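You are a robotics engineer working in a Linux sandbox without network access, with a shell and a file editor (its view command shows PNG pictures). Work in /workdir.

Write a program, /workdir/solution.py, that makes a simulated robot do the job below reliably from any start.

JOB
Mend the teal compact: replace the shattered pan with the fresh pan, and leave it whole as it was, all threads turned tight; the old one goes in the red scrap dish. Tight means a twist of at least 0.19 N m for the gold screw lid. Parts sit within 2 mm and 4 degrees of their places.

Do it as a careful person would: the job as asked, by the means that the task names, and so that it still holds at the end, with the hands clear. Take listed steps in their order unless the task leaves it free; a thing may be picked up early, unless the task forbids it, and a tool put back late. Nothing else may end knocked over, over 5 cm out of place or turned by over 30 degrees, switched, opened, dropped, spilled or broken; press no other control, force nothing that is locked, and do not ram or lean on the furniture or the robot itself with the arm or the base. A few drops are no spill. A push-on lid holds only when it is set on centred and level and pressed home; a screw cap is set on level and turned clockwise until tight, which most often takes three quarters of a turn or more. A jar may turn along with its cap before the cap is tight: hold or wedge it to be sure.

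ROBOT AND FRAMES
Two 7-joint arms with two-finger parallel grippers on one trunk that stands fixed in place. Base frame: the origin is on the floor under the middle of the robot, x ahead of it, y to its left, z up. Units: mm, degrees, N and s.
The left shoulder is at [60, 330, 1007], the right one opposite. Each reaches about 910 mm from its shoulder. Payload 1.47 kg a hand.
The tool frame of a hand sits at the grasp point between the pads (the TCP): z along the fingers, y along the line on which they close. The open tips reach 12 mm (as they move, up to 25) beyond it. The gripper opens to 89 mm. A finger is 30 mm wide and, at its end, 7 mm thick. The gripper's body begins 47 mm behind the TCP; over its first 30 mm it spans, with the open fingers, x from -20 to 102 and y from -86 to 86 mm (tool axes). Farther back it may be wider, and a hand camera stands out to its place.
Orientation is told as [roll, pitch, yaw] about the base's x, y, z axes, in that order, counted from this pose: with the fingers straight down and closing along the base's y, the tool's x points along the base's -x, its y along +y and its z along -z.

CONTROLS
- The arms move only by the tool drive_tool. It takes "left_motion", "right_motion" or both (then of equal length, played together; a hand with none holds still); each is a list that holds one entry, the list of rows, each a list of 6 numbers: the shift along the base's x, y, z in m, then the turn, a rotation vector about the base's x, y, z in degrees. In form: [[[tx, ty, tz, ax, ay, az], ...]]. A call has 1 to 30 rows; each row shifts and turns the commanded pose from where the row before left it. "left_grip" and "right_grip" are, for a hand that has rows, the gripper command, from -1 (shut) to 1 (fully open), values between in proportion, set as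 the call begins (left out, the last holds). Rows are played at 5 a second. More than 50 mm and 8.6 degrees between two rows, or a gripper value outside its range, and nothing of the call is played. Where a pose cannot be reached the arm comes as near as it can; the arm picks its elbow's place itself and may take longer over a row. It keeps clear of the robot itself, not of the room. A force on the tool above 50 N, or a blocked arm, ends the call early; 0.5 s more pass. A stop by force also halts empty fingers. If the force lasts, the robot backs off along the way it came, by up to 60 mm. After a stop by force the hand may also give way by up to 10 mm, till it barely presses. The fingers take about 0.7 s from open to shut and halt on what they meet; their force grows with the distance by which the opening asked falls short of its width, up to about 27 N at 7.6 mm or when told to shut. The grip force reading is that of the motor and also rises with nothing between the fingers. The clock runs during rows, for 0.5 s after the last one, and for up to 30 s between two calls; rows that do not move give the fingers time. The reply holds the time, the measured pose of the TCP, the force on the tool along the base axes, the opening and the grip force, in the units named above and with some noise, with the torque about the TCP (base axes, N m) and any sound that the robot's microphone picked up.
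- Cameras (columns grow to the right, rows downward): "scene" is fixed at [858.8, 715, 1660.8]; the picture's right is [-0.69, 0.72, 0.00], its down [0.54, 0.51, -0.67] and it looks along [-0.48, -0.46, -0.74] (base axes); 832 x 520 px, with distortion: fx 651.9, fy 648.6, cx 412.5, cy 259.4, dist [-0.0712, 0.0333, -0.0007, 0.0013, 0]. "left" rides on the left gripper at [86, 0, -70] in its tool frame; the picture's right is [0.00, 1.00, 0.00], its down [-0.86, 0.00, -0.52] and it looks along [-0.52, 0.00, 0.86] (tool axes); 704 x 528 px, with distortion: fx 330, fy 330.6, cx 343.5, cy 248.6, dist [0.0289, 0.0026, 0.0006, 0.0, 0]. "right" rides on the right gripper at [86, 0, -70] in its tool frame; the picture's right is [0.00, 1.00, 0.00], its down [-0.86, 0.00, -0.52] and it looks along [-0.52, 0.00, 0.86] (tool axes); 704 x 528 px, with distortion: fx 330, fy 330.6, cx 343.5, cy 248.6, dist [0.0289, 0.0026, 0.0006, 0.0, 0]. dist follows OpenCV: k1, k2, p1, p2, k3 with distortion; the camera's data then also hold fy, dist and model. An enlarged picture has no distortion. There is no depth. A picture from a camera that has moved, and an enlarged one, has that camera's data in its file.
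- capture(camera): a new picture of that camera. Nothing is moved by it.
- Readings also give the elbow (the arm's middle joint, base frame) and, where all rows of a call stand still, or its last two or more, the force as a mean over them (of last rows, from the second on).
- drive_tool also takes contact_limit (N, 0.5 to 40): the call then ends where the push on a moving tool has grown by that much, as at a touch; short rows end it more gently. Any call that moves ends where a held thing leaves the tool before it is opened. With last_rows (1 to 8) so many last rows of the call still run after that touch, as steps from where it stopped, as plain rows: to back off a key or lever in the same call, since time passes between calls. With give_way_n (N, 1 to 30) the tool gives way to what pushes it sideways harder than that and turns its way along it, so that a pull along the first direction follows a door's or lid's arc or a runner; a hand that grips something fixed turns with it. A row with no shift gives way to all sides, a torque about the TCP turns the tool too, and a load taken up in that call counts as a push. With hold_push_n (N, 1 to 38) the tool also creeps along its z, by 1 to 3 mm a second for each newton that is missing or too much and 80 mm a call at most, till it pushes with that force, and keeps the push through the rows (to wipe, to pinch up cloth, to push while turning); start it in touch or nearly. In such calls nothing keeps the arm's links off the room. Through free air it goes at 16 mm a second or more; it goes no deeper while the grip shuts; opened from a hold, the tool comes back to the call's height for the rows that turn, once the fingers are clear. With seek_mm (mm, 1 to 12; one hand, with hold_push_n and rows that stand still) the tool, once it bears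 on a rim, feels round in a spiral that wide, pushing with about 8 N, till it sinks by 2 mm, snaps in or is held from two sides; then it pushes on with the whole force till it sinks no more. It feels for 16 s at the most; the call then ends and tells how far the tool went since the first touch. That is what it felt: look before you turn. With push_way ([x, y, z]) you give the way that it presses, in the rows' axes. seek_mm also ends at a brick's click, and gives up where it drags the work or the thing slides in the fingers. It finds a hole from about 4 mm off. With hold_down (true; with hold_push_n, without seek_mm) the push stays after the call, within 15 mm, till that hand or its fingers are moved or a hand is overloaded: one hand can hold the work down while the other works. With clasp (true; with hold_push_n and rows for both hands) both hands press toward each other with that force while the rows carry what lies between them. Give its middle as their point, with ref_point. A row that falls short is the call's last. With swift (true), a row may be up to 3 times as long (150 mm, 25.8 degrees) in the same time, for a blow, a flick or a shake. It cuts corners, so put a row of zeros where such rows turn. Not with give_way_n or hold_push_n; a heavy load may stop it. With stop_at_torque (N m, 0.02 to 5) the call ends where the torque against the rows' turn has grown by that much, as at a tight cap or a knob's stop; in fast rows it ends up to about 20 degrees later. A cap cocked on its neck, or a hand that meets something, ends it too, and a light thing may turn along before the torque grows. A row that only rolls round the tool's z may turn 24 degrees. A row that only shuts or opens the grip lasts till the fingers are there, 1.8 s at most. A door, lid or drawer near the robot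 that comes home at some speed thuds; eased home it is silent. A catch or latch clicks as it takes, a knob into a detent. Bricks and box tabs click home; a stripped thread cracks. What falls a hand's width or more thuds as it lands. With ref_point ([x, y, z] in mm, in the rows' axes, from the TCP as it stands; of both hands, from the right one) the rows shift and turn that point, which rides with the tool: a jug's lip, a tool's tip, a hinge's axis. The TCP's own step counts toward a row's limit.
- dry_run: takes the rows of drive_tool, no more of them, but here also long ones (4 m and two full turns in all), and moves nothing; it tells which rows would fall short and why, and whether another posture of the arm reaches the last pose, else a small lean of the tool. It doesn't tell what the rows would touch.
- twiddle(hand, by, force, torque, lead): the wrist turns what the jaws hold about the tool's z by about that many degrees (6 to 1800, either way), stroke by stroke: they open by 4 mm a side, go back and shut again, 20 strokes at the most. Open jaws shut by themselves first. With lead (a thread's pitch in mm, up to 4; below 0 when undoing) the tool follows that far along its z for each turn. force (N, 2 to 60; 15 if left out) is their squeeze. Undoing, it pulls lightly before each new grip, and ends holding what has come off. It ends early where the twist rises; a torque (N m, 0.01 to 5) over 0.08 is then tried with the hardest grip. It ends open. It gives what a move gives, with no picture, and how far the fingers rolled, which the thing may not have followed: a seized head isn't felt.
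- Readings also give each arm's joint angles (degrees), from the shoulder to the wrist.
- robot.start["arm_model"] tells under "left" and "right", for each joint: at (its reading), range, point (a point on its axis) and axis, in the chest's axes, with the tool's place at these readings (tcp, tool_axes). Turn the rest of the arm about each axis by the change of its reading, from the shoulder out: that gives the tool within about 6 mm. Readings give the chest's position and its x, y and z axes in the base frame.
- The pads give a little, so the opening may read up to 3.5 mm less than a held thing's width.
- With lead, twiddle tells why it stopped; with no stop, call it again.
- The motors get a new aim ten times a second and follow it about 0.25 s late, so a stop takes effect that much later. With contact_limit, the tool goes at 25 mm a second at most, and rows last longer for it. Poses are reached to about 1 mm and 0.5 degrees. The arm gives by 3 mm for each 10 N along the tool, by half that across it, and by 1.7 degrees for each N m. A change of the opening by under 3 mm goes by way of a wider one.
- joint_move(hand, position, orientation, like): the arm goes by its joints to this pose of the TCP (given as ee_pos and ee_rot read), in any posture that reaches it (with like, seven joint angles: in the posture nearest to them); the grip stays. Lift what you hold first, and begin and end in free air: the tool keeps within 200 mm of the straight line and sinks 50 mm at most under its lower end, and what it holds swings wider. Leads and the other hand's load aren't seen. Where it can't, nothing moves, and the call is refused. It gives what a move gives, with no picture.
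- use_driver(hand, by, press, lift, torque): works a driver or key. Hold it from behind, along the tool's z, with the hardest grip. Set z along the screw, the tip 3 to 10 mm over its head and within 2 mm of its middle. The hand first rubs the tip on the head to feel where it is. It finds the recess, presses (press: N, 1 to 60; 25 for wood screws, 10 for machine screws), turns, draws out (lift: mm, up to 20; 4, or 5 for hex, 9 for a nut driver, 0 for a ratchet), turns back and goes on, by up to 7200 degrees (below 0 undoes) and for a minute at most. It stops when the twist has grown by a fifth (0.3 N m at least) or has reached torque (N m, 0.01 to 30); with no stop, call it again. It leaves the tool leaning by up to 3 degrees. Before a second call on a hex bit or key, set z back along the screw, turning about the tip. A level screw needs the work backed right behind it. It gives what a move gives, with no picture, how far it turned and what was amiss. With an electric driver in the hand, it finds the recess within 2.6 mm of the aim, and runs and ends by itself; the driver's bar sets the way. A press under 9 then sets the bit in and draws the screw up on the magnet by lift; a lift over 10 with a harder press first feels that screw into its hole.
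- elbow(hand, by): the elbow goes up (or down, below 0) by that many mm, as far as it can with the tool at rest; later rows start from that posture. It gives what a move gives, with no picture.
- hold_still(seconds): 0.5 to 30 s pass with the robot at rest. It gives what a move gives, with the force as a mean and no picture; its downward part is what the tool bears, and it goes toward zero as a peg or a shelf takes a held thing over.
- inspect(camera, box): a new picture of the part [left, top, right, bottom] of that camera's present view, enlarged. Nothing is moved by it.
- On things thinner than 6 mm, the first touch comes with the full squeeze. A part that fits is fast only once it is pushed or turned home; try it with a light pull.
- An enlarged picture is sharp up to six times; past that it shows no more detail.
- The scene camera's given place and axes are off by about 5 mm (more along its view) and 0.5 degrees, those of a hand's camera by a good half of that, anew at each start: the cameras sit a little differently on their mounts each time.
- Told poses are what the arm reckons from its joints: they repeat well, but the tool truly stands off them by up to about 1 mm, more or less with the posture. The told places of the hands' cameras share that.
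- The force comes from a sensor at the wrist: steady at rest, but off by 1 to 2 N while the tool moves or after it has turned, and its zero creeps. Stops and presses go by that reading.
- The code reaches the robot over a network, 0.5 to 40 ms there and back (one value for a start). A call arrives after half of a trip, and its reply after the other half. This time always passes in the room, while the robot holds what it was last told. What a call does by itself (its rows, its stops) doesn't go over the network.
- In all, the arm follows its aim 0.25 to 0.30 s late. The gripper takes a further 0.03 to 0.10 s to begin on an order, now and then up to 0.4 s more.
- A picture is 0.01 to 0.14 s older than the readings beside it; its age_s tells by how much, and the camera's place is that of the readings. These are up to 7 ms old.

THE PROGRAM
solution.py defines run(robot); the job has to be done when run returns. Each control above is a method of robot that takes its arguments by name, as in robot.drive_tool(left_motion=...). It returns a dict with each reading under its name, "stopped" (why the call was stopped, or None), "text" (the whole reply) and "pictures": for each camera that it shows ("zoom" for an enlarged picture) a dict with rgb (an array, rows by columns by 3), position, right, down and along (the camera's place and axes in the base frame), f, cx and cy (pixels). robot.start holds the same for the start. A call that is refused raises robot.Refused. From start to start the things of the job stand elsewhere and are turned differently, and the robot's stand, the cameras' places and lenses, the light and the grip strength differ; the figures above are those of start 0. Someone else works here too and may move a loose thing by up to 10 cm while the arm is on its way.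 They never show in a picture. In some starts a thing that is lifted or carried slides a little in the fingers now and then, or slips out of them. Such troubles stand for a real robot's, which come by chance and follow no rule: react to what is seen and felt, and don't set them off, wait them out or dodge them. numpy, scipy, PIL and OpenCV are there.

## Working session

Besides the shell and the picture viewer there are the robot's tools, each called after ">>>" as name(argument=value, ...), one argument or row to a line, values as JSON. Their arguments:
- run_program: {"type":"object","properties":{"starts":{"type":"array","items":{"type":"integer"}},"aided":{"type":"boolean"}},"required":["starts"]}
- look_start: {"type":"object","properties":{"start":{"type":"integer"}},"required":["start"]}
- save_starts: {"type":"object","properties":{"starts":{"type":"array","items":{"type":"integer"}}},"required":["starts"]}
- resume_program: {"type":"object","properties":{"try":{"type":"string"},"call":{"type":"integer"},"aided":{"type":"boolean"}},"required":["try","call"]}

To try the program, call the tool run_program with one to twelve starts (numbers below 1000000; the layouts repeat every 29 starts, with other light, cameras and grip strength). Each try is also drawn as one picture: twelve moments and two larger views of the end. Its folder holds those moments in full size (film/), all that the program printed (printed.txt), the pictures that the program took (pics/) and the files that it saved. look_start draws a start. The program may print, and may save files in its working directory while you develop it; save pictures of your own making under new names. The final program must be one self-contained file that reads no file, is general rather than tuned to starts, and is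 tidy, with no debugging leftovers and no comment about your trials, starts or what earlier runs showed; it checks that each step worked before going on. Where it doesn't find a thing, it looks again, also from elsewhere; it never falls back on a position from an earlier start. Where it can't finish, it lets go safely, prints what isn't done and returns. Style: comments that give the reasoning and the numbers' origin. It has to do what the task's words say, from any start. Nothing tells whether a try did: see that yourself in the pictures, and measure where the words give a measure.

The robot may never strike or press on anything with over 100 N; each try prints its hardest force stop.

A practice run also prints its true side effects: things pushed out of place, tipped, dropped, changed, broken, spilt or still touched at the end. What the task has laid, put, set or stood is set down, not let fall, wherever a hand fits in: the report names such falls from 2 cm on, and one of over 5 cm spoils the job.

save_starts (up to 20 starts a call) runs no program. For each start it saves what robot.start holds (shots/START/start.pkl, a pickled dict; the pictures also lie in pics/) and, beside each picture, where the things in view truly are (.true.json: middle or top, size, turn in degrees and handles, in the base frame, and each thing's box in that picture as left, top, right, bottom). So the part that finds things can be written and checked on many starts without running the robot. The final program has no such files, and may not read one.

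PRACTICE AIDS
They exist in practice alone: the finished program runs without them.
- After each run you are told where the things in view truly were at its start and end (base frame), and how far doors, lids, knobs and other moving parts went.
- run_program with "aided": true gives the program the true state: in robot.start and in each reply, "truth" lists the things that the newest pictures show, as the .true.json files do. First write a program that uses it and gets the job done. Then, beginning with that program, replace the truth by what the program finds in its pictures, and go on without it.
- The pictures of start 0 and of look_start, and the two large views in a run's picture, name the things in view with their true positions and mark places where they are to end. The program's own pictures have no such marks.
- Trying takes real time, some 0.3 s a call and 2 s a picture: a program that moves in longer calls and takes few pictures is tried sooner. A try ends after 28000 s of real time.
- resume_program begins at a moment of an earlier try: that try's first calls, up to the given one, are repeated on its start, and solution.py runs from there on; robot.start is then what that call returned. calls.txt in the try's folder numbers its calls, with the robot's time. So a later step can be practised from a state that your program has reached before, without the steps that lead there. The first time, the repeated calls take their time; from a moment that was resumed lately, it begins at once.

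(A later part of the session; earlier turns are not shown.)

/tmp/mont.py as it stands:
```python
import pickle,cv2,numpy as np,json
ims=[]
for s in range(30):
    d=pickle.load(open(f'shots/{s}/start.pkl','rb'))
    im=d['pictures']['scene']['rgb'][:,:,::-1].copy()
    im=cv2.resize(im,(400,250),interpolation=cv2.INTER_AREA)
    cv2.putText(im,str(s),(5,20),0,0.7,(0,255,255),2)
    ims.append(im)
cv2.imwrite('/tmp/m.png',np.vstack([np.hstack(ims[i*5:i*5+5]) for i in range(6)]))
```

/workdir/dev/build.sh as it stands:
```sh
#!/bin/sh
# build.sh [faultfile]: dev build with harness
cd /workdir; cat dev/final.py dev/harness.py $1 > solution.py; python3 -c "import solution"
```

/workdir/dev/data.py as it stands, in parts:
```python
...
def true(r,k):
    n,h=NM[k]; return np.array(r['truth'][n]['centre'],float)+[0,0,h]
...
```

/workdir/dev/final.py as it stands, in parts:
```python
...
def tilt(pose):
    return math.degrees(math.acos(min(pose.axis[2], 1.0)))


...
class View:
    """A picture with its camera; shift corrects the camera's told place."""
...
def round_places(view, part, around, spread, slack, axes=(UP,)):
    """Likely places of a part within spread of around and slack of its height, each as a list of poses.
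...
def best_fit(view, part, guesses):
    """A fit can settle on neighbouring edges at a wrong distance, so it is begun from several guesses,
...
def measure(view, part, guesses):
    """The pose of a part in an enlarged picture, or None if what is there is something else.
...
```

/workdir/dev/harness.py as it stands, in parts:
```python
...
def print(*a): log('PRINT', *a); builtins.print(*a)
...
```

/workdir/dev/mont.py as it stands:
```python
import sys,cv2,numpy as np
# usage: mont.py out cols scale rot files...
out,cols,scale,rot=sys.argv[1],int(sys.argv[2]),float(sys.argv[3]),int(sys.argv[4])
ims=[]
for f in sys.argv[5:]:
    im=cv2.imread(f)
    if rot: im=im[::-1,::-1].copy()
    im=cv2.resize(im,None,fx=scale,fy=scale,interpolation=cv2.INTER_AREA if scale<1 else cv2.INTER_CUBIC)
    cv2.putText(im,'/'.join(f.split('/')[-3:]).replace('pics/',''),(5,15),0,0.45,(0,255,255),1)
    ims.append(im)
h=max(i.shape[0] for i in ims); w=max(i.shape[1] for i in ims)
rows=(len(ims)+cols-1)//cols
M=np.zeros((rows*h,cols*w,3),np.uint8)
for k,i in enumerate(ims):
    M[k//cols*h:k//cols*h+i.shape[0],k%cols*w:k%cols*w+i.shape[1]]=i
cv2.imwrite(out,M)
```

>>> run_program(
  starts=[29,30,31,32,33,34],
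  aided=true,
)

```text
start 29: the program ran to its end; ended at 252 s after 213 calls; force stops 0; side effects: none; picture: runs/036_start29/film.png
truly, at the start (base frame, mm): fresh pan middle [678.0, 215.0, 780.0], turned -90.0 degrees; gold screw lid middle [678.0, 100.0, 786.0], turned -90.0 degrees; shattered pan middle [678.0, 100.0, 784.0], turned -90.0 degrees; scrap dish top [666.0, -25.0, 772.0], turned -90.0 degrees; red scrap dish middle [666.0, -25.0, 776.0], turned -90.0 degrees; small work board middle [638.0, 100.0, 767.0], turned -90.0 degrees; teal compact middle [678.0, 100.0, 775.0], turned -90.0 degrees
truly, at the end (base frame, mm): fresh pan middle [678.0, 100.0, 784.0], turned -96.0 degrees; gold screw lid middle [678.0, 100.0, 786.0], turned 106.0 degrees; shattered pan middle [667.0, -26.0, 777.0], turned -89.0 degrees; scrap dish top [666.0, -25.0, 772.0], turned -90.0 degrees; small work board middle [638.0, 100.0, 767.0], turned -90.0 degrees; teal compact middle [678.0, 100.0, 775.0], turned -91.0 degrees
truly, parts that move: palette lid turns from 0 (shut) to 180 (open) degrees: 180 at the start, 180 to 180 on the way, 180 at the end
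While trying to take off the gold lid: the gold lid left the fingers.
While trying to take off the gold lid: the gold lid left the fingers.
While trying to set the fresh pan into the compact: the fresh pan left the fingers.

start 30: the program ran to its end; ended at 306 s after 254 calls; force stops 0; side effects: none; picture: runs/036_start30/film.png
truly, at the start (base frame, mm): fresh pan middle [678.0, 65.0, 780.0], turned -90.0 degrees; gold screw lid middle [678.0, -50.0, 786.0], turned -90.0 degrees; shattered pan middle [678.0, -50.0, 784.0], turned -90.0 degrees; scrap dish top [666.0, -175.0, 772.0], turned -90.0 degrees; red scrap dish middle [666.0, -175.0, 776.0], turned -90.0 degrees; small work board middle [638.0, -50.0, 767.0], turned -90.0 degrees; teal compact middle [678.0, -50.0, 775.0], turned -90.0 degrees
truly, at the end (base frame, mm): fresh pan middle [678.0, -51.0, 784.0], turned -93.0 degrees; gold screw lid middle [678.0, -51.0, 786.0], turned 161.0 degrees; shattered pan middle [677.0, -177.0, 777.0], turned -89.0 degrees; scrap dish top [666.0, -176.0, 772.0], turned -90.0 degrees; red scrap dish middle [666.0, -176.0, 776.0], turned -90.0 degrees; small work board middle [638.0, -51.0, 767.0], turned -90.0 degrees; teal compact middle [678.0, -51.0, 775.0], turned -91.0 degrees
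truly, parts that move: palette lid turns from 0 (shut) to 180 (open) degrees: 180 at the start, 180 to 180 on the way, 180 at the end
While trying to put the shattered pan in the red dish: the shattered pan left the fingers.
While trying to screw the gold lid on tight: the gold lid left the fingers.
While trying to screw the gold lid on tight: the gold lid left the fingers.
While trying to screw the gold lid on tight: the gold lid left the fingers.

start 31: the program ran to its end; ended at 315 s after 260 calls; force stops 0; side effects: none; picture: runs/036_start31/film.png
truly, at the start (base frame, mm): fresh pan middle [628.0, 65.0, 780.0], turned -90.0 degrees; gold screw lid middle [628.0, -50.0, 786.0], turned -90.0 degrees; shattered pan middle [628.0, -50.0, 784.0], turned -90.0 degrees; scrap dish top [616.0, -175.0, 772.0], turned -90.0 degrees; small work board middle [588.0, -50.0, 767.0], turned -90.0 degrees; red scrap dish middle [616.0, -175.0, 776.0], turned -90.0 degrees; teal compact middle [628.0, -50.0, 775.0], turned -90.0 degrees
truly, at the end (base frame, mm): fresh pan middle [629.0, -50.0, 784.0], turned -91.0 degrees; gold screw lid middle [629.0, -50.0, 786.0], turned 172.0 degrees; shattered pan middle [618.0, -179.0, 777.0], turned -86.0 degrees; scrap dish top [617.0, -175.0, 772.0], turned -90.0 degrees; red scrap dish middle [617.0, -175.0, 776.0], turned -90.0 degrees; small work board middle [589.0, -50.0, 767.0], turned -90.0 degrees; teal compact middle [629.0, -50.0, 775.0], turned -91.0 degrees
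truly, parts that move: palette lid turns from 0 (shut) to 180 (open) degrees: 180 at the start, 180 to 180 on the way, 180 at the end
While trying to take off the gold lid: the gold lid left the fingers.
While trying to take off the gold lid: the gold lid left the fingers.
While trying to put the shattered pan in the red dish: the shattered pan left the fingers.
While trying to put the shattered pan in the red dish: the shattered pan left the fingers.

start 32: the program ran to its end; ended at 239 s after 193 calls; force stops 0; side effects: none; picture: runs/036_start32/film.png
truly, at the start (base frame, mm): fresh pan middle [628.0, 165.0, 780.0], turned -90.0 degrees; gold screw lid middle [628.0, 50.0, 786.0], turned -90.0 degrees; shattered pan middle [628.0, 50.0, 784.0], turned -90.0 degrees; scrap dish top [616.0, -75.0, 772.0], turned -90.0 degrees; small work board middle [588.0, 50.0, 767.0], turned -90.0 degrees; red scrap dish middle [616.0, -75.0, 776.0], turned -90.0 degrees; teal compact middle [628.0, 50.0, 775.0], turned -90.0 degrees
truly, at the end (base frame, mm): fresh pan middle [629.0, 50.0, 784.0], turned -91.0 degrees; gold screw lid middle [629.0, 50.0, 786.0], turned 94.0 degrees; shattered pan middle [617.0, -60.0, 777.0], turned -89.0 degrees; scrap dish top [617.0, -75.0, 772.0], turned -90.0 degrees; red scrap dish middle [617.0, -75.0, 776.0], turned -90.0 degrees; small work board middle [589.0, 50.0, 767.0], turned -90.0 degrees; teal compact middle [629.0, 50.0, 775.0], turned -91.0 degrees
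truly, parts that move: palette lid turns from 0 (shut) to 180 (open) degrees: 180 at the start, 180 to 180 on the way, 180 at the end
While trying to take off the gold lid: the gold lid left the fingers.
While trying to take off the gold lid: the gold lid left the fingers.
While trying to put the shattered pan in the red dish: the shattered pan left the fingers.

start 33: the program ran to its end; ended at 311 s after 256 calls; force stops 0; side effects: none; picture: runs/036_start33/film.png
truly, at the start (base frame, mm): fresh pan middle [628.0, 115.0, 780.0], turned -90.0 degrees; gold screw lid middle [628.0, 0.0, 786.0], turned -90.0 degrees; shattered pan middle [628.0, 0.0, 784.0], turned -90.0 degrees; scrap dish top [616.0, -125.0, 772.0], turned -90.0 degrees; red scrap dish middle [616.0, -125.0, 776.0], turned -90.0 degrees; small work board middle [588.0, 0.0, 767.0], turned -90.0 degrees; teal compact middle [628.0, 0.0, 775.0], turned -90.0 degrees
truly, at the end (base frame, mm): fresh pan middle [629.0, -1.0, 784.0], turned -87.0 degrees; gold screw lid middle [629.0, 0.0, 786.0], turned 102.0 degrees; shattered pan middle [618.0, -126.0, 777.0], turned -91.0 degrees; scrap dish top [617.0, -125.0, 772.0], turned -90.0 degrees; red scrap dish middle [617.0, -125.0, 776.0], turned -90.0 degrees; small work board middle [589.0, 0.0, 767.0], turned -90.0 degrees
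truly, parts that move: palette lid turns from 0 (shut) to 180 (open) degrees: 180 at the start, 180 to 180 on the way, 180 at the end
While trying to take off the gold lid: the gold lid left the fingers.
While trying to take off the gold lid: the gold lid left the fingers.
While trying to set the fresh pan into the compact: the fresh pan left the fingers.

start 34: the program ran to its end; ended at 213 s after 179 calls; force stops 0; side effects: none; picture: runs/036_start34/film.png
truly, at the start (base frame, mm): fresh pan middle [678.0, 115.0, 780.0], turned -90.0 degrees; gold screw lid middle [678.0, 0.0, 786.0], turned -90.0 degrees; shattered pan middle [678.0, 0.0, 784.0], turned -90.0 degrees; scrap dish top [666.0, -125.0, 772.0], turned -90.0 degrees; red scrap dish middle [666.0, -125.0, 776.0], turned -90.0 degrees; small work board middle [638.0, 0.0, 767.0], turned -90.0 degrees; teal compact middle [678.0, 0.0, 775.0], turned -90.0 degrees
truly, at the end (base frame, mm): fresh pan middle [678.0, 0.0, 784.0], turned -92.0 degrees; gold screw lid middle [678.0, 0.0, 786.0], turned 80.0 degrees; shattered pan middle [661.0, -105.0, 777.0], turned -86.0 degrees; scrap dish top [666.0, -125.0, 772.0], turned -90.0 degrees; red scrap dish middle [666.0, -125.0, 776.0], turned -90.0 degrees
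truly, parts that move: palette lid turns from 0 (shut) to 180 (open) degrees: 180 at the start, 180 to 180 on the way, 180 at the end
While trying to take off the gold lid: the gold lid left the fingers.
While trying to take off the gold lid: the gold lid left the fingers.
While trying to put the shattered pan in the red dish: the shattered pan left the fingers.
```

```bash
cd /workdir; cp dev/final.py dev/final_v5.py; cp dev/final.py solution.py; python3 -c "import solution"; grep -c harness solution.py; awk 'length>116' solution.py | wc -l
```

```text
0
0
```

>>> run_program(
  starts=[31001,47213,58320,66041,71777,84562,93118,120455,230981,345672,456123,567890],
  aided=false,
)

```text
start 31001: the program ran to its end; ended at 198 s after 160 calls; force stops 0; side effects: none; picture: runs/037_start31001/film.png
truly, at the start (base frame, mm): fresh pan middle [678.0, 215.0, 780.0], turned -90.0 degrees; gold screw lid middle [678.0, 100.0, 786.0], turned -90.0 degrees; shattered pan middle [678.0, 100.0, 784.0], turned -90.0 degrees; scrap dish top [666.0, -25.0, 772.0], turned -90.0 degrees; red scrap dish middle [666.0, -25.0, 776.0], turned -90.0 degrees; small work board middle [638.0, 100.0, 767.0], turned -90.0 degrees; teal compact middle [678.0, 100.0, 775.0], turned -90.0 degrees
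truly, at the end (base frame, mm): fresh pan middle [677.0, 101.0, 784.0], turned -92.0 degrees; gold screw lid middle [677.0, 101.0, 786.0], turned 134.0 degrees; shattered pan middle [666.0, -25.0, 777.0], turned -90.0 degrees; scrap dish top [665.0, -24.0, 772.0], turned -90.0 degrees; small work board middle [637.0, 101.0, 767.0], turned -90.0 degrees; teal compact middle [677.0, 101.0, 775.0], turned -91.0 degrees
truly, parts that move: palette lid turns from 0 (shut) to 180 (open) degrees: 180 at the start, 180 to 180 on the way, 180 at the end

start 47213: the program ran to its end; ended at 292 s after 241 calls; force stops 0; side effects: none; picture: runs/037_start47213/film.png
truly, at the start (base frame, mm): fresh pan middle [678.0, 65.0, 780.0], turned -90.0 degrees; gold screw lid middle [678.0, -50.0, 786.0], turned -90.0 degrees; shattered pan middle [678.0, -50.0, 784.0], turned -90.0 degrees; scrap dish top [666.0, -175.0, 772.0], turned -90.0 degrees; red scrap dish middle [666.0, -175.0, 776.0], turned -90.0 degrees; small work board middle [638.0, -50.0, 767.0], turned -90.0 degrees; teal compact middle [678.0, -50.0, 775.0], turned -90.0 degrees
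truly, at the end (base frame, mm): fresh pan middle [679.0, -50.0, 784.0], turned -101.0 degrees; gold screw lid middle [678.0, -50.0, 786.0], turned 140.0 degrees; shattered pan middle [667.0, -174.0, 777.0], turned -89.0 degrees; scrap dish top [666.0, -175.0, 772.0], turned -90.0 degrees; red scrap dish middle [666.0, -175.0, 776.0], turned -90.0 degrees; small work board middle [638.0, -50.0, 767.0], turned -90.0 degrees; teal compact middle [678.0, -50.0, 775.0], turned -91.0 degrees
truly, parts that move: palette lid turns from 0 (shut) to 180 (open) degrees: 180 at the start, 180 to 180 on the way, 180 at the end
While trying to set the fresh pan into the compact: the fingers did not close on the fresh pan (opening 0 mm).
While trying to set the fresh pan into the compact: the fingers did not close on the fresh pan (opening 0 mm).

start 58320: the program ran to its end; ended at 222 s after 174 calls; force stops 0; side effects: none; picture: runs/037_start58320/film.png
truly, at the start (base frame, mm): fresh pan middle [678.0, 65.0, 780.0], turned -90.0 degrees; gold screw lid middle [678.0, -50.0, 786.0], turned -90.0 degrees; shattered pan middle [678.0, -50.0, 784.0], turned -90.0 degrees; scrap dish top [666.0, -175.0, 772.0], turned -90.0 degrees; red scrap dish middle [666.0, -175.0, 776.0], turned -90.0 degrees; small work board middle [638.0, -50.0, 767.0], turned -90.0 degrees; teal compact middle [678.0, -50.0, 775.0], turned -90.0 degrees
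truly, at the end (base frame, mm): fresh pan middle [679.0, -50.0, 784.0], turned -92.0 degrees; gold screw lid middle [678.0, -50.0, 786.0], turned 171.0 degrees; shattered pan middle [667.0, -175.0, 777.0], turned -90.0 degrees; scrap dish top [666.0, -175.0, 772.0], turned -90.0 degrees; red scrap dish middle [666.0, -175.0, 776.0], turned -90.0 degrees; small work board middle [638.0, -50.0, 767.0], turned -90.0 degrees; teal compact middle [678.0, -50.0, 775.0], turned -91.0 degrees
truly, parts that move: palette lid turns from 0 (shut) to 180 (open) degrees: 180 at the start, 180 to 180 on the way, 180 at the end

start 66041: the program ran to its end; ended at 191 s after 155 calls; force stops 0; side effects: none; picture: runs/037_start66041/film.png
truly, at the start (base frame, mm): fresh pan middle [628.0, 65.0, 780.0], turned -90.0 degrees; gold screw lid middle [628.0, -50.0, 786.0], turned -90.0 degrees; shattered pan middle [628.0, -50.0, 784.0], turned -90.0 degrees; scrap dish top [616.0, -175.0, 772.0], turned -90.0 degrees; red scrap dish middle [616.0, -175.0, 776.0], turned -90.0 degrees; small work board middle [588.0, -50.0, 767.0], turned -90.0 degrees; teal compact middle [628.0, -50.0, 775.0], turned -90.0 degrees
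truly, at the end (base frame, mm): fresh pan middle [628.0, -50.0, 784.0], turned -94.0 degrees; gold screw lid middle [628.0, -50.0, 786.0], turned 129.0 degrees; shattered pan middle [618.0, -174.0, 777.0], turned -90.0 degrees; scrap dish top [616.0, -175.0, 772.0], turned -90.0 degrees; red scrap dish middle [616.0, -175.0, 776.0], turned -90.0 degrees; small work board middle [588.0, -50.0, 767.0], turned -90.0 degrees; teal compact middle [628.0, -50.0, 775.0], turned -91.0 degrees
truly, parts that move: palette lid turns from 0 (shut) to 180 (open) degrees: 180 at the start, 180 to 180 on the way, 180 at the end

start 71777: the program ran to its end; ended at 248 s after 233 calls; force stops 0; side effects: none; picture: runs/037_start71777/film.png
truly, at the start (base frame, mm): fresh pan middle [628.0, 65.0, 780.0], turned -90.0 degrees; gold screw lid middle [628.0, -50.0, 786.0], turned -90.0 degrees; shattered pan middle [628.0, -50.0, 784.0], turned -90.0 degrees; scrap dish top [616.0, -175.0, 772.0], turned -90.0 degrees; red scrap dish middle [616.0, -175.0, 776.0], turned -90.0 degrees; small work board middle [588.0, -50.0, 767.0], turned -90.0 degrees; teal compact middle [628.0, -50.0, 775.0], turned -90.0 degrees
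truly, at the end (base frame, mm): fresh pan middle [628.0, -50.0, 784.0], turned -92.0 degrees; gold screw lid middle [628.0, -50.0, 786.0], turned 171.0 degrees; shattered pan middle [616.0, -175.0, 777.0], turned -89.0 degrees; scrap dish top [616.0, -175.0, 772.0], turned -90.0 degrees; red scrap dish middle [616.0, -175.0, 776.0], turned -90.0 degrees; small work board middle [588.0, -50.0, 767.0], turned -90.0 degrees; teal compact middle [628.0, -50.0, 775.0], turned -91.0 degrees
truly, parts that move: palette lid turns from 0 (shut) to 180 (open) degrees: 180 at the start, 180 to 180 on the way, 180 at the end

start 84562: the program ran to its end; ended at 212 s after 172 calls; force stops 0; side effects: none; picture: runs/037_start84562/film.png
truly, at the start (base frame, mm): fresh pan middle [628.0, 115.0, 780.0], turned -90.0 degrees; gold screw lid middle [628.0, 0.0, 786.0], turned -90.0 degrees; shattered pan middle [628.0, 0.0, 784.0], turned -90.0 degrees; scrap dish top [616.0, -125.0, 772.0], turned -90.0 degrees; small work board middle [588.0, 0.0, 767.0], turned -90.0 degrees; teal compact middle [628.0, 0.0, 775.0], turned -90.0 degrees; red scrap dish middle [616.0, -125.0, 776.0], turned -90.0 degrees
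truly, at the end (base frame, mm): fresh pan middle [629.0, -1.0, 784.0], turned -91.0 degrees; gold screw lid middle [629.0, -1.0, 786.0], turned 118.0 degrees; shattered pan middle [617.0, -125.0, 777.0], turned -90.0 degrees; scrap dish top [617.0, -126.0, 772.0], turned -90.0 degrees; red scrap dish middle [617.0, -126.0, 776.0], turned -90.0 degrees; small work board middle [589.0, -1.0, 767.0], turned -90.0 degrees
truly, parts that move: palette lid turns from 0 (shut) to 180 (open) degrees: 180 at the start, 180 to 180 on the way, 180 at the end

start 93118: the program ran to its end; ended at 212 s after 172 calls; force stops 0; side effects: none; picture: runs/037_start93118/film.png
truly, at the start (base frame, mm): fresh pan middle [678.0, 115.0, 780.0], turned -90.0 degrees; gold screw lid middle [678.0, 0.0, 786.0], turned -90.0 degrees; shattered pan middle [678.0, 0.0, 784.0], turned -90.0 degrees; scrap dish top [666.0, -125.0, 772.0], turned -90.0 degrees; red scrap dish middle [666.0, -125.0, 776.0], turned -90.0 degrees; small work board middle [638.0, 0.0, 767.0], turned -90.0 degrees; teal compact middle [678.0, 0.0, 775.0], turned -90.0 degrees
truly, at the end (base frame, mm): fresh pan middle [679.0, -1.0, 784.0], turned -90.0 degrees; gold screw lid middle [679.0, 0.0, 786.0], turned 94.0 degrees; shattered pan middle [669.0, -127.0, 777.0], turned -89.0 degrees; scrap dish top [667.0, -125.0, 772.0], turned -90.0 degrees; red scrap dish middle [667.0, -125.0, 776.0], turned -90.0 degrees
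truly, parts that move: palette lid turns from 0 (shut) to 180 (open) degrees: 180 at the start, 180 to 180 on the way, 180 at the end

start 120455: the program ran to its end; ended at 192 s after 161 calls; force stops 0; side effects: none; picture: runs/037_start120455/film.png
truly, at the start (base frame, mm): fresh pan middle [628.0, 65.0, 780.0], turned -90.0 degrees; gold screw lid middle [628.0, -50.0, 786.0], turned -90.0 degrees; shattered pan middle [628.0, -50.0, 784.0], turned -90.0 degrees; scrap dish top [616.0, -175.0, 772.0], turned -90.0 degrees; small work board middle [588.0, -50.0, 767.0], turned -90.0 degrees; teal compact middle [628.0, -50.0, 775.0], turned -90.0 degrees; red scrap dish middle [616.0, -175.0, 776.0], turned -90.0 degrees
truly, at the end (base frame, mm): fresh pan middle [628.0, -49.0, 784.0], turned -91.0 degrees; gold screw lid middle [628.0, -49.0, 786.0], turned 167.0 degrees; shattered pan middle [619.0, -176.0, 777.0], turned -89.0 degrees; scrap dish top [616.0, -174.0, 772.0], turned -90.0 degrees; red scrap dish middle [616.0, -174.0, 776.0], turned -90.0 degrees; small work board middle [588.0, -49.0, 767.0], turned -90.0 degrees; teal compact middle [628.0, -49.0, 775.0], turned -91.0 degrees
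truly, parts that move: palette lid turns from 0 (shut) to 180 (open) degrees: 180 at the start, 180 to 180 on the way, 180 at the end

start 230981: the program ran to its end; ended at 216 s after 171 calls; force stops 0; side effects: none; picture: runs/037_start230981/film.png
truly, at the start (base frame, mm): fresh pan middle [678.0, 115.0, 780.0], turned -90.0 degrees; gold screw lid middle [678.0, 0.0, 786.0], turned -90.0 degrees; shattered pan middle [678.0, 0.0, 784.0], turned -90.0 degrees; scrap dish top [666.0, -125.0, 772.0], turned -90.0 degrees; red scrap dish middle [666.0, -125.0, 776.0], turned -90.0 degrees; small work board middle [638.0, 0.0, 767.0], turned -90.0 degrees; teal compact middle [678.0, 0.0, 775.0], turned -90.0 degrees
truly, at the end (base frame, mm): fresh pan middle [679.0, -1.0, 784.0], turned -89.0 degrees; gold screw lid middle [679.0, 0.0, 786.0], turned 94.0 degrees; shattered pan middle [668.0, -126.0, 777.0], turned -90.0 degrees; scrap dish top [667.0, -125.0, 772.0], turned -90.0 degrees; red scrap dish middle [667.0, -125.0, 776.0], turned -90.0 degrees
truly, parts that move: palette lid turns from 0 (shut) to 180 (open) degrees: 180 at the start, 180 to 180 on the way, 180 at the end

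start 345672: the program ran to its end; ended at 238 s after 195 calls; force stops 0; side effects: none; picture: runs/037_start345672/film.png
truly, at the start (base frame, mm): fresh pan middle [678.0, 115.0, 780.0], turned -90.0 degrees; gold screw lid middle [678.0, 0.0, 786.0], turned -90.0 degrees; shattered pan middle [678.0, 0.0, 784.0], turned -90.0 degrees; scrap dish top [666.0, -125.0, 772.0], turned -90.0 degrees; red scrap dish middle [666.0, -125.0, 776.0], turned -90.0 degrees; small work board middle [638.0, 0.0, 767.0], turned -90.0 degrees; teal compact middle [678.0, 0.0, 775.0], turned -90.0 degrees
truly, at the end (base frame, mm): fresh pan middle [678.0, 0.0, 784.0], turned -90.0 degrees; gold screw lid middle [678.0, 0.0, 786.0], turned 80.0 degrees; shattered pan middle [667.0, -124.0, 777.0], turned -87.0 degrees; scrap dish top [666.0, -125.0, 772.0], turned -90.0 degrees; red scrap dish middle [666.0, -125.0, 776.0], turned -90.0 degrees
truly, parts that move: palette lid turns from 0 (shut) to 180 (open) degrees: 180 at the start, 180 to 180 on the way, 180 at the end
While trying to put the shattered pan in the red dish: the shattered pan left the fingers.
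While trying to put the shattered pan in the red dish: the right arm was stopped (stopped in row 1 (right hand): the held thing left the tool; the commanded pose is now the measured one).

start 456123: the program ran to its end; ended at 222 s after 183 calls; force stops 0; side effects: none; picture: runs/037_start456123/film.png
truly, at the start (base frame, mm): fresh pan middle [678.0, 115.0, 780.0], turned -90.0 degrees; gold screw lid middle [678.0, 0.0, 786.0], turned -90.0 degrees; shattered pan middle [678.0, 0.0, 784.0], turned -90.0 degrees; scrap dish top [666.0, -125.0, 772.0], turned -90.0 degrees; red scrap dish middle [666.0, -125.0, 776.0], turned -90.0 degrees; small work board middle [638.0, 0.0, 767.0], turned -90.0 degrees; teal compact middle [678.0, 0.0, 775.0], turned -90.0 degrees
truly, at the end (base frame, mm): fresh pan middle [679.0, 0.0, 784.0], turned -91.0 degrees; gold screw lid middle [679.0, 0.0, 786.0], turned 91.0 degrees; shattered pan middle [668.0, -125.0, 777.0], turned -88.0 degrees; scrap dish top [667.0, -125.0, 772.0], turned -90.0 degrees; red scrap dish middle [667.0, -125.0, 776.0], turned -90.0 degrees
truly, parts that move: palette lid turns from 0 (shut) to 180 (open) degrees: 180 at the start, 180 to 180 on the way, 180 at the end

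start 567890: the program ran to its end; ended at 191 s after 158 calls; force stops 0; side effects: none; picture: runs/037_start567890/film.png
truly, at the start (base frame, mm): fresh pan middle [678.0, 215.0, 780.0], turned -90.0 degrees; gold screw lid middle [678.0, 100.0, 786.0], turned -90.0 degrees; shattered pan middle [678.0, 100.0, 784.0], turned -90.0 degrees; scrap dish top [666.0, -25.0, 772.0], turned -90.0 degrees; red scrap dish middle [666.0, -25.0, 776.0], turned -90.0 degrees; small work board middle [638.0, 100.0, 767.0], turned -90.0 degrees; teal compact middle [678.0, 100.0, 775.0], turned -90.0 degrees
truly, at the end (base frame, mm): fresh pan middle [678.0, 99.0, 784.0], turned -92.0 degrees; gold screw lid middle [678.0, 99.0, 786.0], turned 93.0 degrees; shattered pan middle [669.0, -26.0, 777.0], turned -89.0 degrees; scrap dish top [666.0, -26.0, 772.0], turned -90.0 degrees; small work board middle [638.0, 99.0, 767.0], turned -90.0 degrees; teal compact middle [678.0, 99.0, 775.0], turned -91.0 degrees
truly, parts that move: palette lid turns from 0 (shut) to 180 (open) degrees: 180 at the start, 180 to 180 on the way, 180 at the end
```

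```bash
cd /workdir; cmp solution.py dev/final.py && echo clean; ls runs/037_start47213/pics | grep png | tr '\n' ' '; echo; awk '{printf "%s:%s:%s ", $1, $2, substr($4,1,3)}' runs/037_start47213/calls.txt | cut -c1-3800
```

```text
clean
000_left.png 000_right.png 000_scene.png 006_right.png 007_zoom.png 008_zoom.png 009_zoom.png 012_right.png 013_zoom.png 016_right.png 017_zoom.png 019_right.png 020_zoom.png 023_right.png 024_zoom.png 032_right.png 035_right.png 036_zoom.png 037_zoom.png 039_right.png 040_zoom.png 060_right.png 061_zoom.png 063_right.png 065_right.png 066_zoom.png 077_right.png 078_zoom.png 081_right.png 083_right.png 084_zoom.png 092_right.png 095_right.png 096_zoom.png 105_right.png 106_zoom.png 107_right.png 108_zoom.png 113_left.png 114_zoom.png 115_left.png 116_zoom.png 117_left.png 119_zoom.png 120_left.png 121_zoom.png 123_left.png 124_zoom.png 127_left.png 128_zoom.png 130_left.png 131_zoom.png 140_left.png 141_zoom.png 143_left.png 144_zoom.png 146_left.png 147_zoom.png 156_left.png 157_zoom.png 160_left.png 161_zoom.png 166_right.png 167_zoom.png 175_right.png 177_right.png 178_zoom.png 187_right.png 188_zoom.png 190_right.png 191_zoom.png 199_right.png 200_zoom.png 202_right.png 203_zoom.png 212_right.png 213_zoom.png 215_right.png 216_zoom.png 217_zoom.png 218_zoom.png 221_right.png 222_zoom.png 224_right.png 225_zoom.png 226_zoom.png 227_zoom.png 235_right.png 236_zoom.png 238_right.png 239_zoom.png 267_right.png 268_zoom.png 270_right.png 271_zoom.png 272_right.png 273_zoom.png 
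1:3.8:joi 2:7.3:joi 3:12.9:dri 4:12.9:cap 5:14.3:ins 6:17.1:ins 7:18.8:ins 8:22.3:dri 9:22.3:cap 10:23.5:ins 11:28.3:dri 12:28.4:cap 13:28.5:ins 14:32.1:dri 15:32.1:cap 16:32.2:ins 17:35.7:dri 18:35.7:cap 19:35.8:ins 20:37.6:dri 21:38.3:dri 22:40.7:dri 23:41.9:dri 24:42.8:dri 25:45.2:dri 26:45.2:cap 27:46.1:dri 28:46.1:cap 29:47.1:ins 30:47.5:ins 31:50.8:dri 32:50.9:cap 33:51.2:ins 34:52.5:dri 35:54.8:dri 36:55.8:dri 37:57.5:dri 38:58.3:dri 39:63.1:dri 40:64.1:dri 41:64.9:dri 42:67.8:dri 43:68.6:dri 44:70.1:dri 45:70.9:dri 46:75.4:dri 47:76.5:dri 48:76.6:cap 49:76.6:ins 50:77.9:dri 51:78.0:cap 52:79.0:dri 53:79.0:cap 54:79.1:ins 55:81.3:dri 56:82.3:dri 57:84.2:dri 58:85.3:dri 59:86.3:dri 60:87.1:dri 61:87.9:dri 62:88.7:dri 63:88.7:cap 64:89.0:ins 65:93.6:dri 66:93.6:cap 67:96.4:dri 68:96.5:cap 69:96.7:ins 70:97.8:dri 71:99.8:dri 72:100.8:dri 73:102.3:dri 74:103.5:dri 75:104.7:dri 76:104.7:cap 77:105.9:dri 78:106.0:cap 79:106.0:ins 80:107.9:dri 81:108.9:dri 82:110.6:dri 83:111.8:dri 84:112.8:dri 85:113.8:dri 86:114.5:dri 87:114.6:cap 88:114.9:ins 89:115.4:cap 90:115.4:ins 91:116.6:dri 92:120.2:dri 93:123.3:dri 94:123.4:cap 95:123.5:ins 96:124.9:cap 97:125.0:ins 98:127.5:cap 99:127.6:ins 100:129.7:cap 101:129.8:ins 102:133.3:dri 103:133.3:cap 104:133.4:ins 105:138.5:dri 106:138.5:cap 107:138.7:ins 108:141.9:dri 109:142.0:cap 110:142.4:ins 111:143.6:dri 112:145.3:dri 113:146.3:dri 114:147.7:dri 115:149.1:dri 116:149.9:dri 117:150.6:dri 118:150.7:cap 119:151.0:ins 120:152.1:dri 121:152.1:cap 122:152.4:ins 123:153.5:dri 124:153.5:cap 125:153.9:ins 126:155.0:dri 127:157.0:dri 128:158.0:dri 129:159.4:dri 130:161.2:dri 131:162.1:dri 132:162.9:dri 133:162.9:cap 134:163.2:ins 135:164.5:dri 136:164.5:cap 137:164.8:ins 138:166.2:dri 139:169.4:dri 140:173.2:dri 141:173.2:cap 142:173.4:ins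 143:175.3:dri 144:177.3:dri 145:178.2:dri 146:179.8:dri 147:181.4:dri 148:182.8:dri 149:182.8:cap 150:184.1:dri 151:184.2:cap 152:184.3:ins 153:187.7:dri 154:188.7:dri 155:190.4:dri 156:191.6:dri 157:192.5:dri 158:194.1:dri 159:195.7:dri 160:195.7:cap 161:196.0:ins 162:198.8:dri 163:198.8:cap 164:199.2:ins 165:200.3:dri 166:202.5:dri 167:203.4:dri 168:205.0:dri 169:206.6:dri 170:207.7:dri 171:207.7:cap 172:207.8:ins 173:209.4:dri 174:209.4:cap 175:209.5:ins 176:210.8:dri 177:211.8:dri 178:213.7:dri 179:215.0:dri 180:215.9:dri 181:216.8:dri 182:217.6:dri 183:217.6:cap 184:217.9:ins 185:219.7:dri 186:219.7:cap 187:220.0:ins 188:222.0:ins 189:224.3:ins 190:227.6:dri 191:227.7:cap 192:228.6:ins 193:231.3:dri 194:231.3:cap 195:231.6:ins 196:232.1:ins 197:234.7:ins 198:237.6:dri 199:240.0:dri 200:241.0:dri 201:242.5:dri 202:244.1:dri 203:245.1:dri 204:245.1:cap 205:245.2:ins 206:250.0:dri 207:250.1:cap 208:250.2:ins 209:251.8:dri 210:252.8:dri 211:254.7:dri 212:255.9:dri 213:256.6:dri 214:263.6:dri 215:264.6:dri 216:265.4:dri 217:268.2:dri 218:268.9:dri 219:270.5:dri 220:271.3:dri 221:276.3:dri 222:277.1:dri 223:277.8:dri 224:278.6:dri 225:279.4:dri 226:280.2:dri 227:280.9:dri 228:281.7:dri 229:282.7:dri 230:283.6:dri 231:284.4:dri 232:285.2:dri 233:285.2:cap 234:285.6:ins 235:288.0:dri 236:288.0:cap 237:288.3:ins 238:288.7:cap 239:288.8:ins 240:289.8:dri 241:292.1:dri 
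```

View /workdir/runs/037_start47213/film.png

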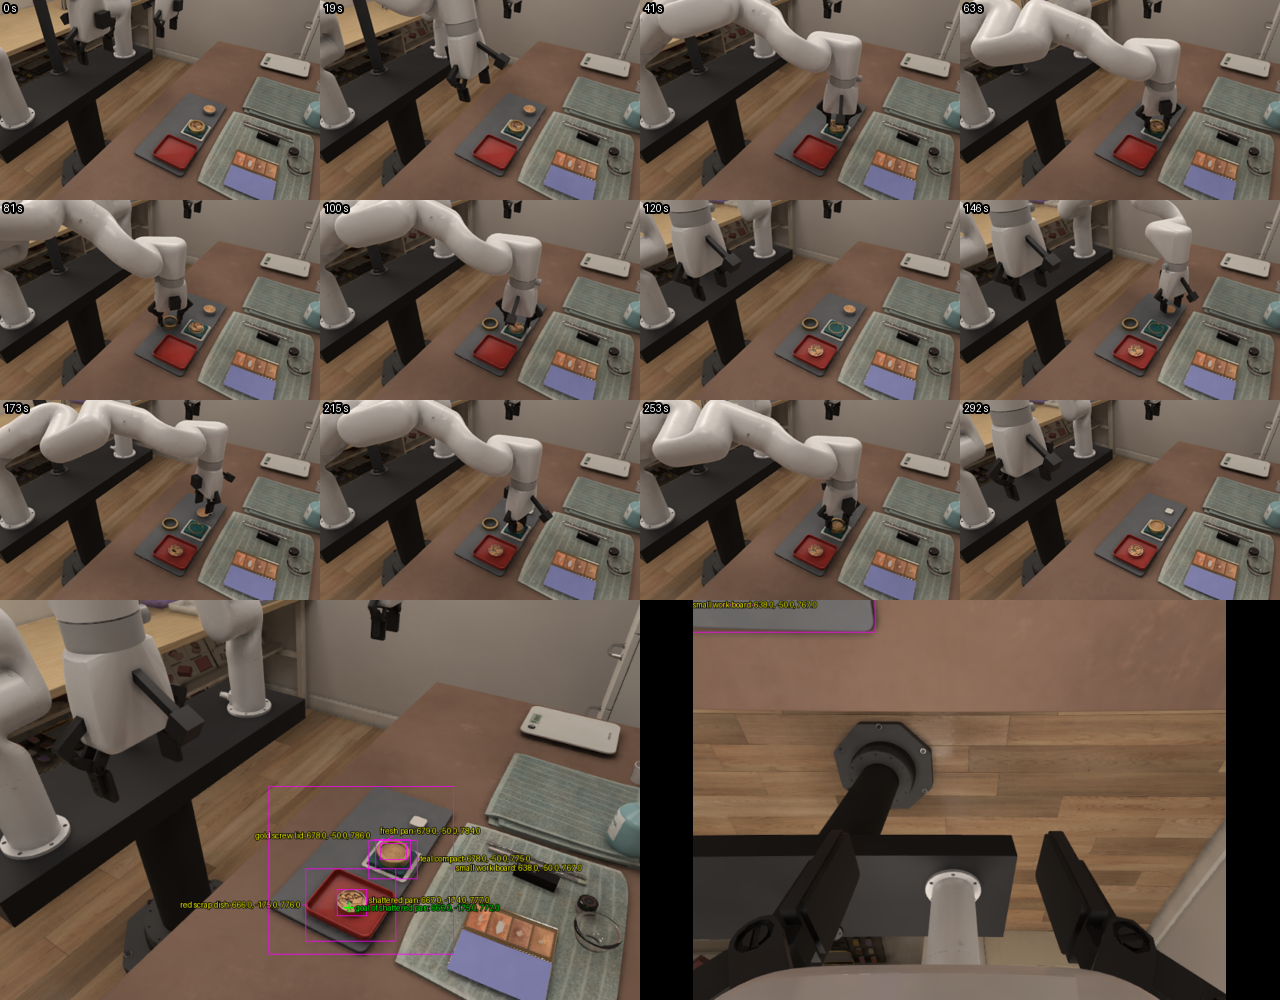

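```bash
cd /workdir; cat runs/037_start47213/pics/121_zoom.json | head -c 700; echo; cat > dev/t14.py <<'EOF'
import sys, json, numpy as np, cv2
sys.path.insert(0,'/workdir/dev')
import final as F
from PIL import Image
np.set_printoptions(suppress=True, precision=1)
def load(d,n):
    j=json.load(open(f'{d}/pics/{n}.json')); j['rgb']=np.array(Image.open(f'{d}/pics/{n}.png').convert('RGB')); return j
def relook(d, full, zoom, part, around, spread=40, slack=15):
    v=F.View(load(d,full)); z=F.View(load(d,zoom))
    for k,g in enumerate(F.round_places(v,part,np.array(around,float),spread,slack)):
        q,p=F.best_fit(z,part,g)
        m=F.measure(z,part,g)
        print(zoom,part.name,k,'guess',g[0].top,'q %.2f'%q,p.top,'tilt %.1f'%F.tilt(p),'->',None if m is None else m.top, 'eye', z.eye)
if __name__=='__main__':
    d='/workdir/runs/037_start47213'
    for a,b in (('120_left','121_zoom'),('123_left','124_zoom'),('127_left','128_zoom')):
        relook(d,a,b,F.COLLAR,[678,-50,782])
    for a,b in (('130_left','131_zoom'),('140_left','141_zoom'),('143_left','144_zoom'),('146_left','147_zoom'),('156_left','157_zoom'),('160_left','161_zoom'),('166_right','167_zoom')):
        relook(d,a,b,F.FRESH,[678,65,785],30,12)
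EOF
python3 dev/t14.py; cd runs/037_start47213/pics; python3 /workdir/dev/mont.py /workdir/pics/m47213.png 3 0.6 0 121_zoom.png 124_zoom.png 128_zoom.png 131_zoom.png 141_zoom.png 147_zoom.png
```

```text
{"position": [712.8, 31.6, 906.0], "right": [0.8517, -0.524, 0.0002], "down": [-0.4481, -0.7281, 0.5187], "along": [-0.2717, -0.4419, -0.8549], "f": 916.3, "cx": 283.3, "cy": 198.1, "age_s": 0.1}
121_zoom empty compact 0 guess [675. -53. 777.] q 0.95 [674.9 -53.1 777.1] tilt 0.3 -> [674.9 -53.1 777.1] eye [712.8  31.6 906. ]
124_zoom empty compact 0 guess [677. -45. 777.] q 0.65 [675.9 -46.1 773.6] tilt 5.8 -> [676.2 -46.7 777.2] eye [742.7 -87.6 908.7]
128_zoom empty compact 0 guess [683. -48. 777.] q 0.79 [682.9 -47.7 777.3] tilt 0.3 -> [682.9 -47.7 777.3] eye [ 622.6 -116.5  906.7]
131_zoom fresh pan 0 guess [677.  68. 781.] q 0.89 [677.2  68.6 781.6] tilt 0.6 -> [677.2  68.6 781.6] eye [751.3  27.2 902.3]
141_zoom fresh pan 0 guess [672.  57. 781.] q 0.88 [672.3  57.3 780.9] tilt 0.6 -> [672.3  57.3 780.9] eye [753.   27.4 905. ]
144_zoom fresh pan 0 guess [672.  57. 781.] q 0.85 [672.   57.3 780.9] tilt 0.6 -> [672.   57.3 780.9] eye [747.7  18.  904. ]
147_zoom fresh pan 0 guess [673.  57. 781.] q 0.86 [672.3  57.5 780.9] tilt 0.6 -> [672.3  57.5 780.9] eye [747.4  15.3 902.8]
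157_zoom fresh pan 0 guess [663.  42. 777.] q 0.88 [663.5  40.4 778. ] tilt 11.5 -> [663.5  40.4 778. ] eye [747.7  15.4 902.5]
161_zoom fresh pan 0 guess [666.  40. 781.] q 0.90 [663.7  40.5 777.9] tilt 11.5 -> [663.7  40.5 777.9] eye [737.1   0.1 901.5]
167_zoom fresh pan 0 guess [665.  43. 781.] q 0.38 [664.9  40.6 780.2] tilt 3.4 -> [661.5  35.6 776.8] eye [713.1 107.9 896.5]
```

View /workdir/pics/m47213.png

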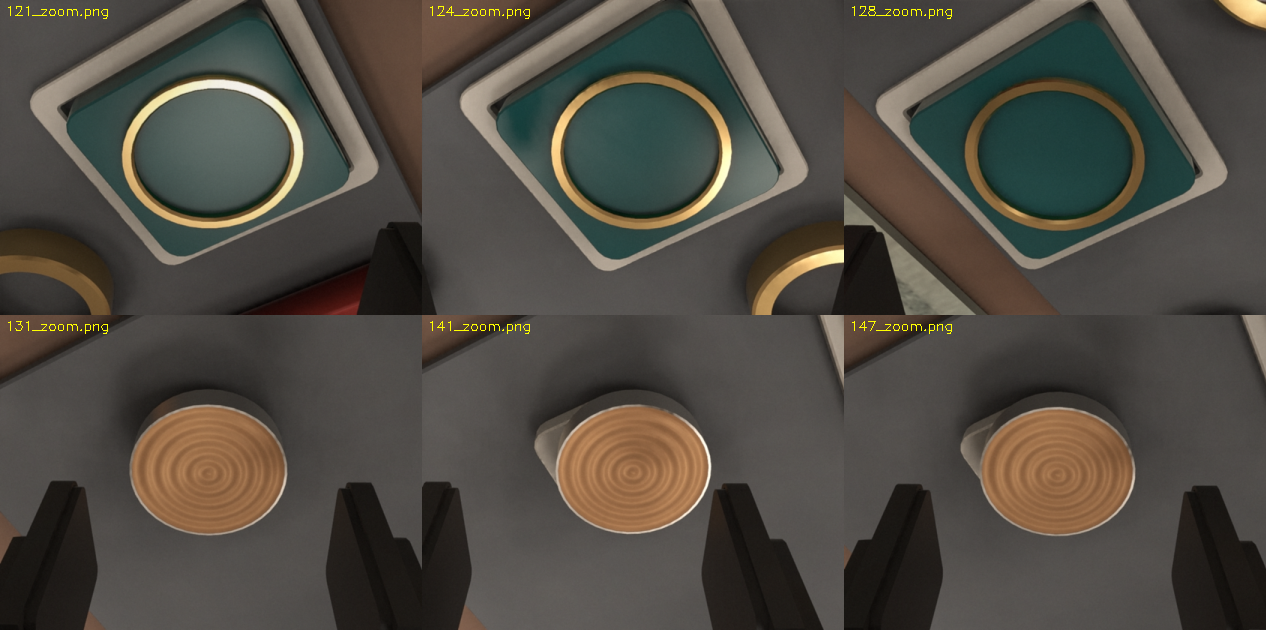

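```bash
cd /workdir; sh dev/build.sh; python3 - <<'EOF'
import json,glob
for f in sorted(glob.glob('/workdir/shots/0/pics/*scene*.true.json')):
    for t in json.load(open(f)) if isinstance(json.load(open(f)),list) else json.load(open(f)).get('things',[]):
        if any(k in t['name'] for k in ('compact','board','fresh')): print({k:v for k,v in t.items() if k!='box'})
EOF
```

```text
{'name': 'fresh pan', 'centre': [678.0, 215.0, 780.0], 'size': [44.0, 44.0, 10.0], 'yaw': -90.0, 'tilt': 0, 'foot_top_z': [775.0, 785.0]}
{'name': 'small work board', 'centre': [638.0, 100.0, 767.0], 'size': [380.0, 170.0, 15.0], 'yaw': -90.0, 'tilt': 0, 'foot_top_z': [760.0, 775.0]}
{'name': 'teal compact', 'centre': [678.0, 100.0, 775.0], 'size': [64.0, 64.0, 14.0], 'yaw': -90.0, 'tilt': 0, 'foot_top_z': [768.0, 782.0]}
```

>>> run_program(
  starts=[47213,71777],
  aided=true,
)

```text
start 47213: the program ran to its end; ended at 287 s after 244 calls; force stops 0; side effects: none; picture: runs/038_start47213/film.png
truly, at the start (base frame, mm): fresh pan middle [678.0, 65.0, 780.0], turned -90.0 degrees; gold screw lid middle [678.0, -50.0, 786.0], turned -90.0 degrees; shattered pan middle [678.0, -50.0, 784.0], turned -90.0 degrees; scrap dish top [666.0, -175.0, 772.0], turned -90.0 degrees; red scrap dish middle [666.0, -175.0, 776.0], turned -90.0 degrees; small work board middle [638.0, -50.0, 767.0], turned -90.0 degrees; teal compact middle [678.0, -50.0, 775.0], turned -90.0 degrees
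truly, at the end (base frame, mm): fresh pan middle [679.0, -49.0, 784.0], turned -90.0 degrees; gold screw lid middle [679.0, -50.0, 786.0], turned 165.0 degrees; shattered pan middle [666.0, -175.0, 777.0], turned -91.0 degrees; scrap dish top [667.0, -175.0, 772.0], turned -90.0 degrees; red scrap dish middle [667.0, -175.0, 776.0], turned -90.0 degrees; small work board middle [639.0, -50.0, 767.0], turned -90.0 degrees; teal compact middle [679.0, -50.0, 775.0], turned -91.0 degrees
truly, parts that move: palette lid turns from 0 (shut) to 180 (open) degrees: 180 at the start, 180 to 180 on the way, 180 at the end
While trying to set the fresh pan into the compact: the fingers did not close on the fresh pan (opening 0 mm).
While trying to set the fresh pan into the compact: the fingers did not close on the fresh pan (opening 0 mm).
While trying to set the fresh pan into the compact: the fingers did not close on the fresh pan (opening 0 mm).
While trying to set the fresh pan into the compact: the fingers did not close on the fresh pan (opening 0 mm).

start 71777: the program ran to its end; ended at 246 s after 239 calls; force stops 0; side effects: none; picture: runs/038_start71777/film.png
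truly, at the start (base frame, mm): fresh pan middle [628.0, 65.0, 780.0], turned -90.0 degrees; gold screw lid middle [628.0, -50.0, 786.0], turned -90.0 degrees; shattered pan middle [628.0, -50.0, 784.0], turned -90.0 degrees; scrap dish top [616.0, -175.0, 772.0], turned -90.0 degrees; red scrap dish middle [616.0, -175.0, 776.0], turned -90.0 degrees; small work board middle [588.0, -50.0, 767.0], turned -90.0 degrees; teal compact middle [628.0, -50.0, 775.0], turned -90.0 degrees
truly, at the end (base frame, mm): fresh pan middle [628.0, -50.0, 784.0], turned -92.0 degrees; gold screw lid middle [628.0, -50.0, 786.0], turned 158.0 degrees; shattered pan middle [617.0, -175.0, 777.0], turned -87.0 degrees; scrap dish top [616.0, -175.0, 772.0], turned -90.0 degrees; red scrap dish middle [616.0, -175.0, 776.0], turned -90.0 degrees; small work board middle [588.0, -50.0, 767.0], turned -90.0 degrees; teal compact middle [628.0, -50.0, 775.0], turned -91.0 degrees
truly, parts that move: palette lid turns from 0 (shut) to 180 (open) degrees: 180 at the start, 180 to 180 on the way, 180 at the end
While trying to put the shattered pan in the red dish: the shattered pan left the fingers.
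```

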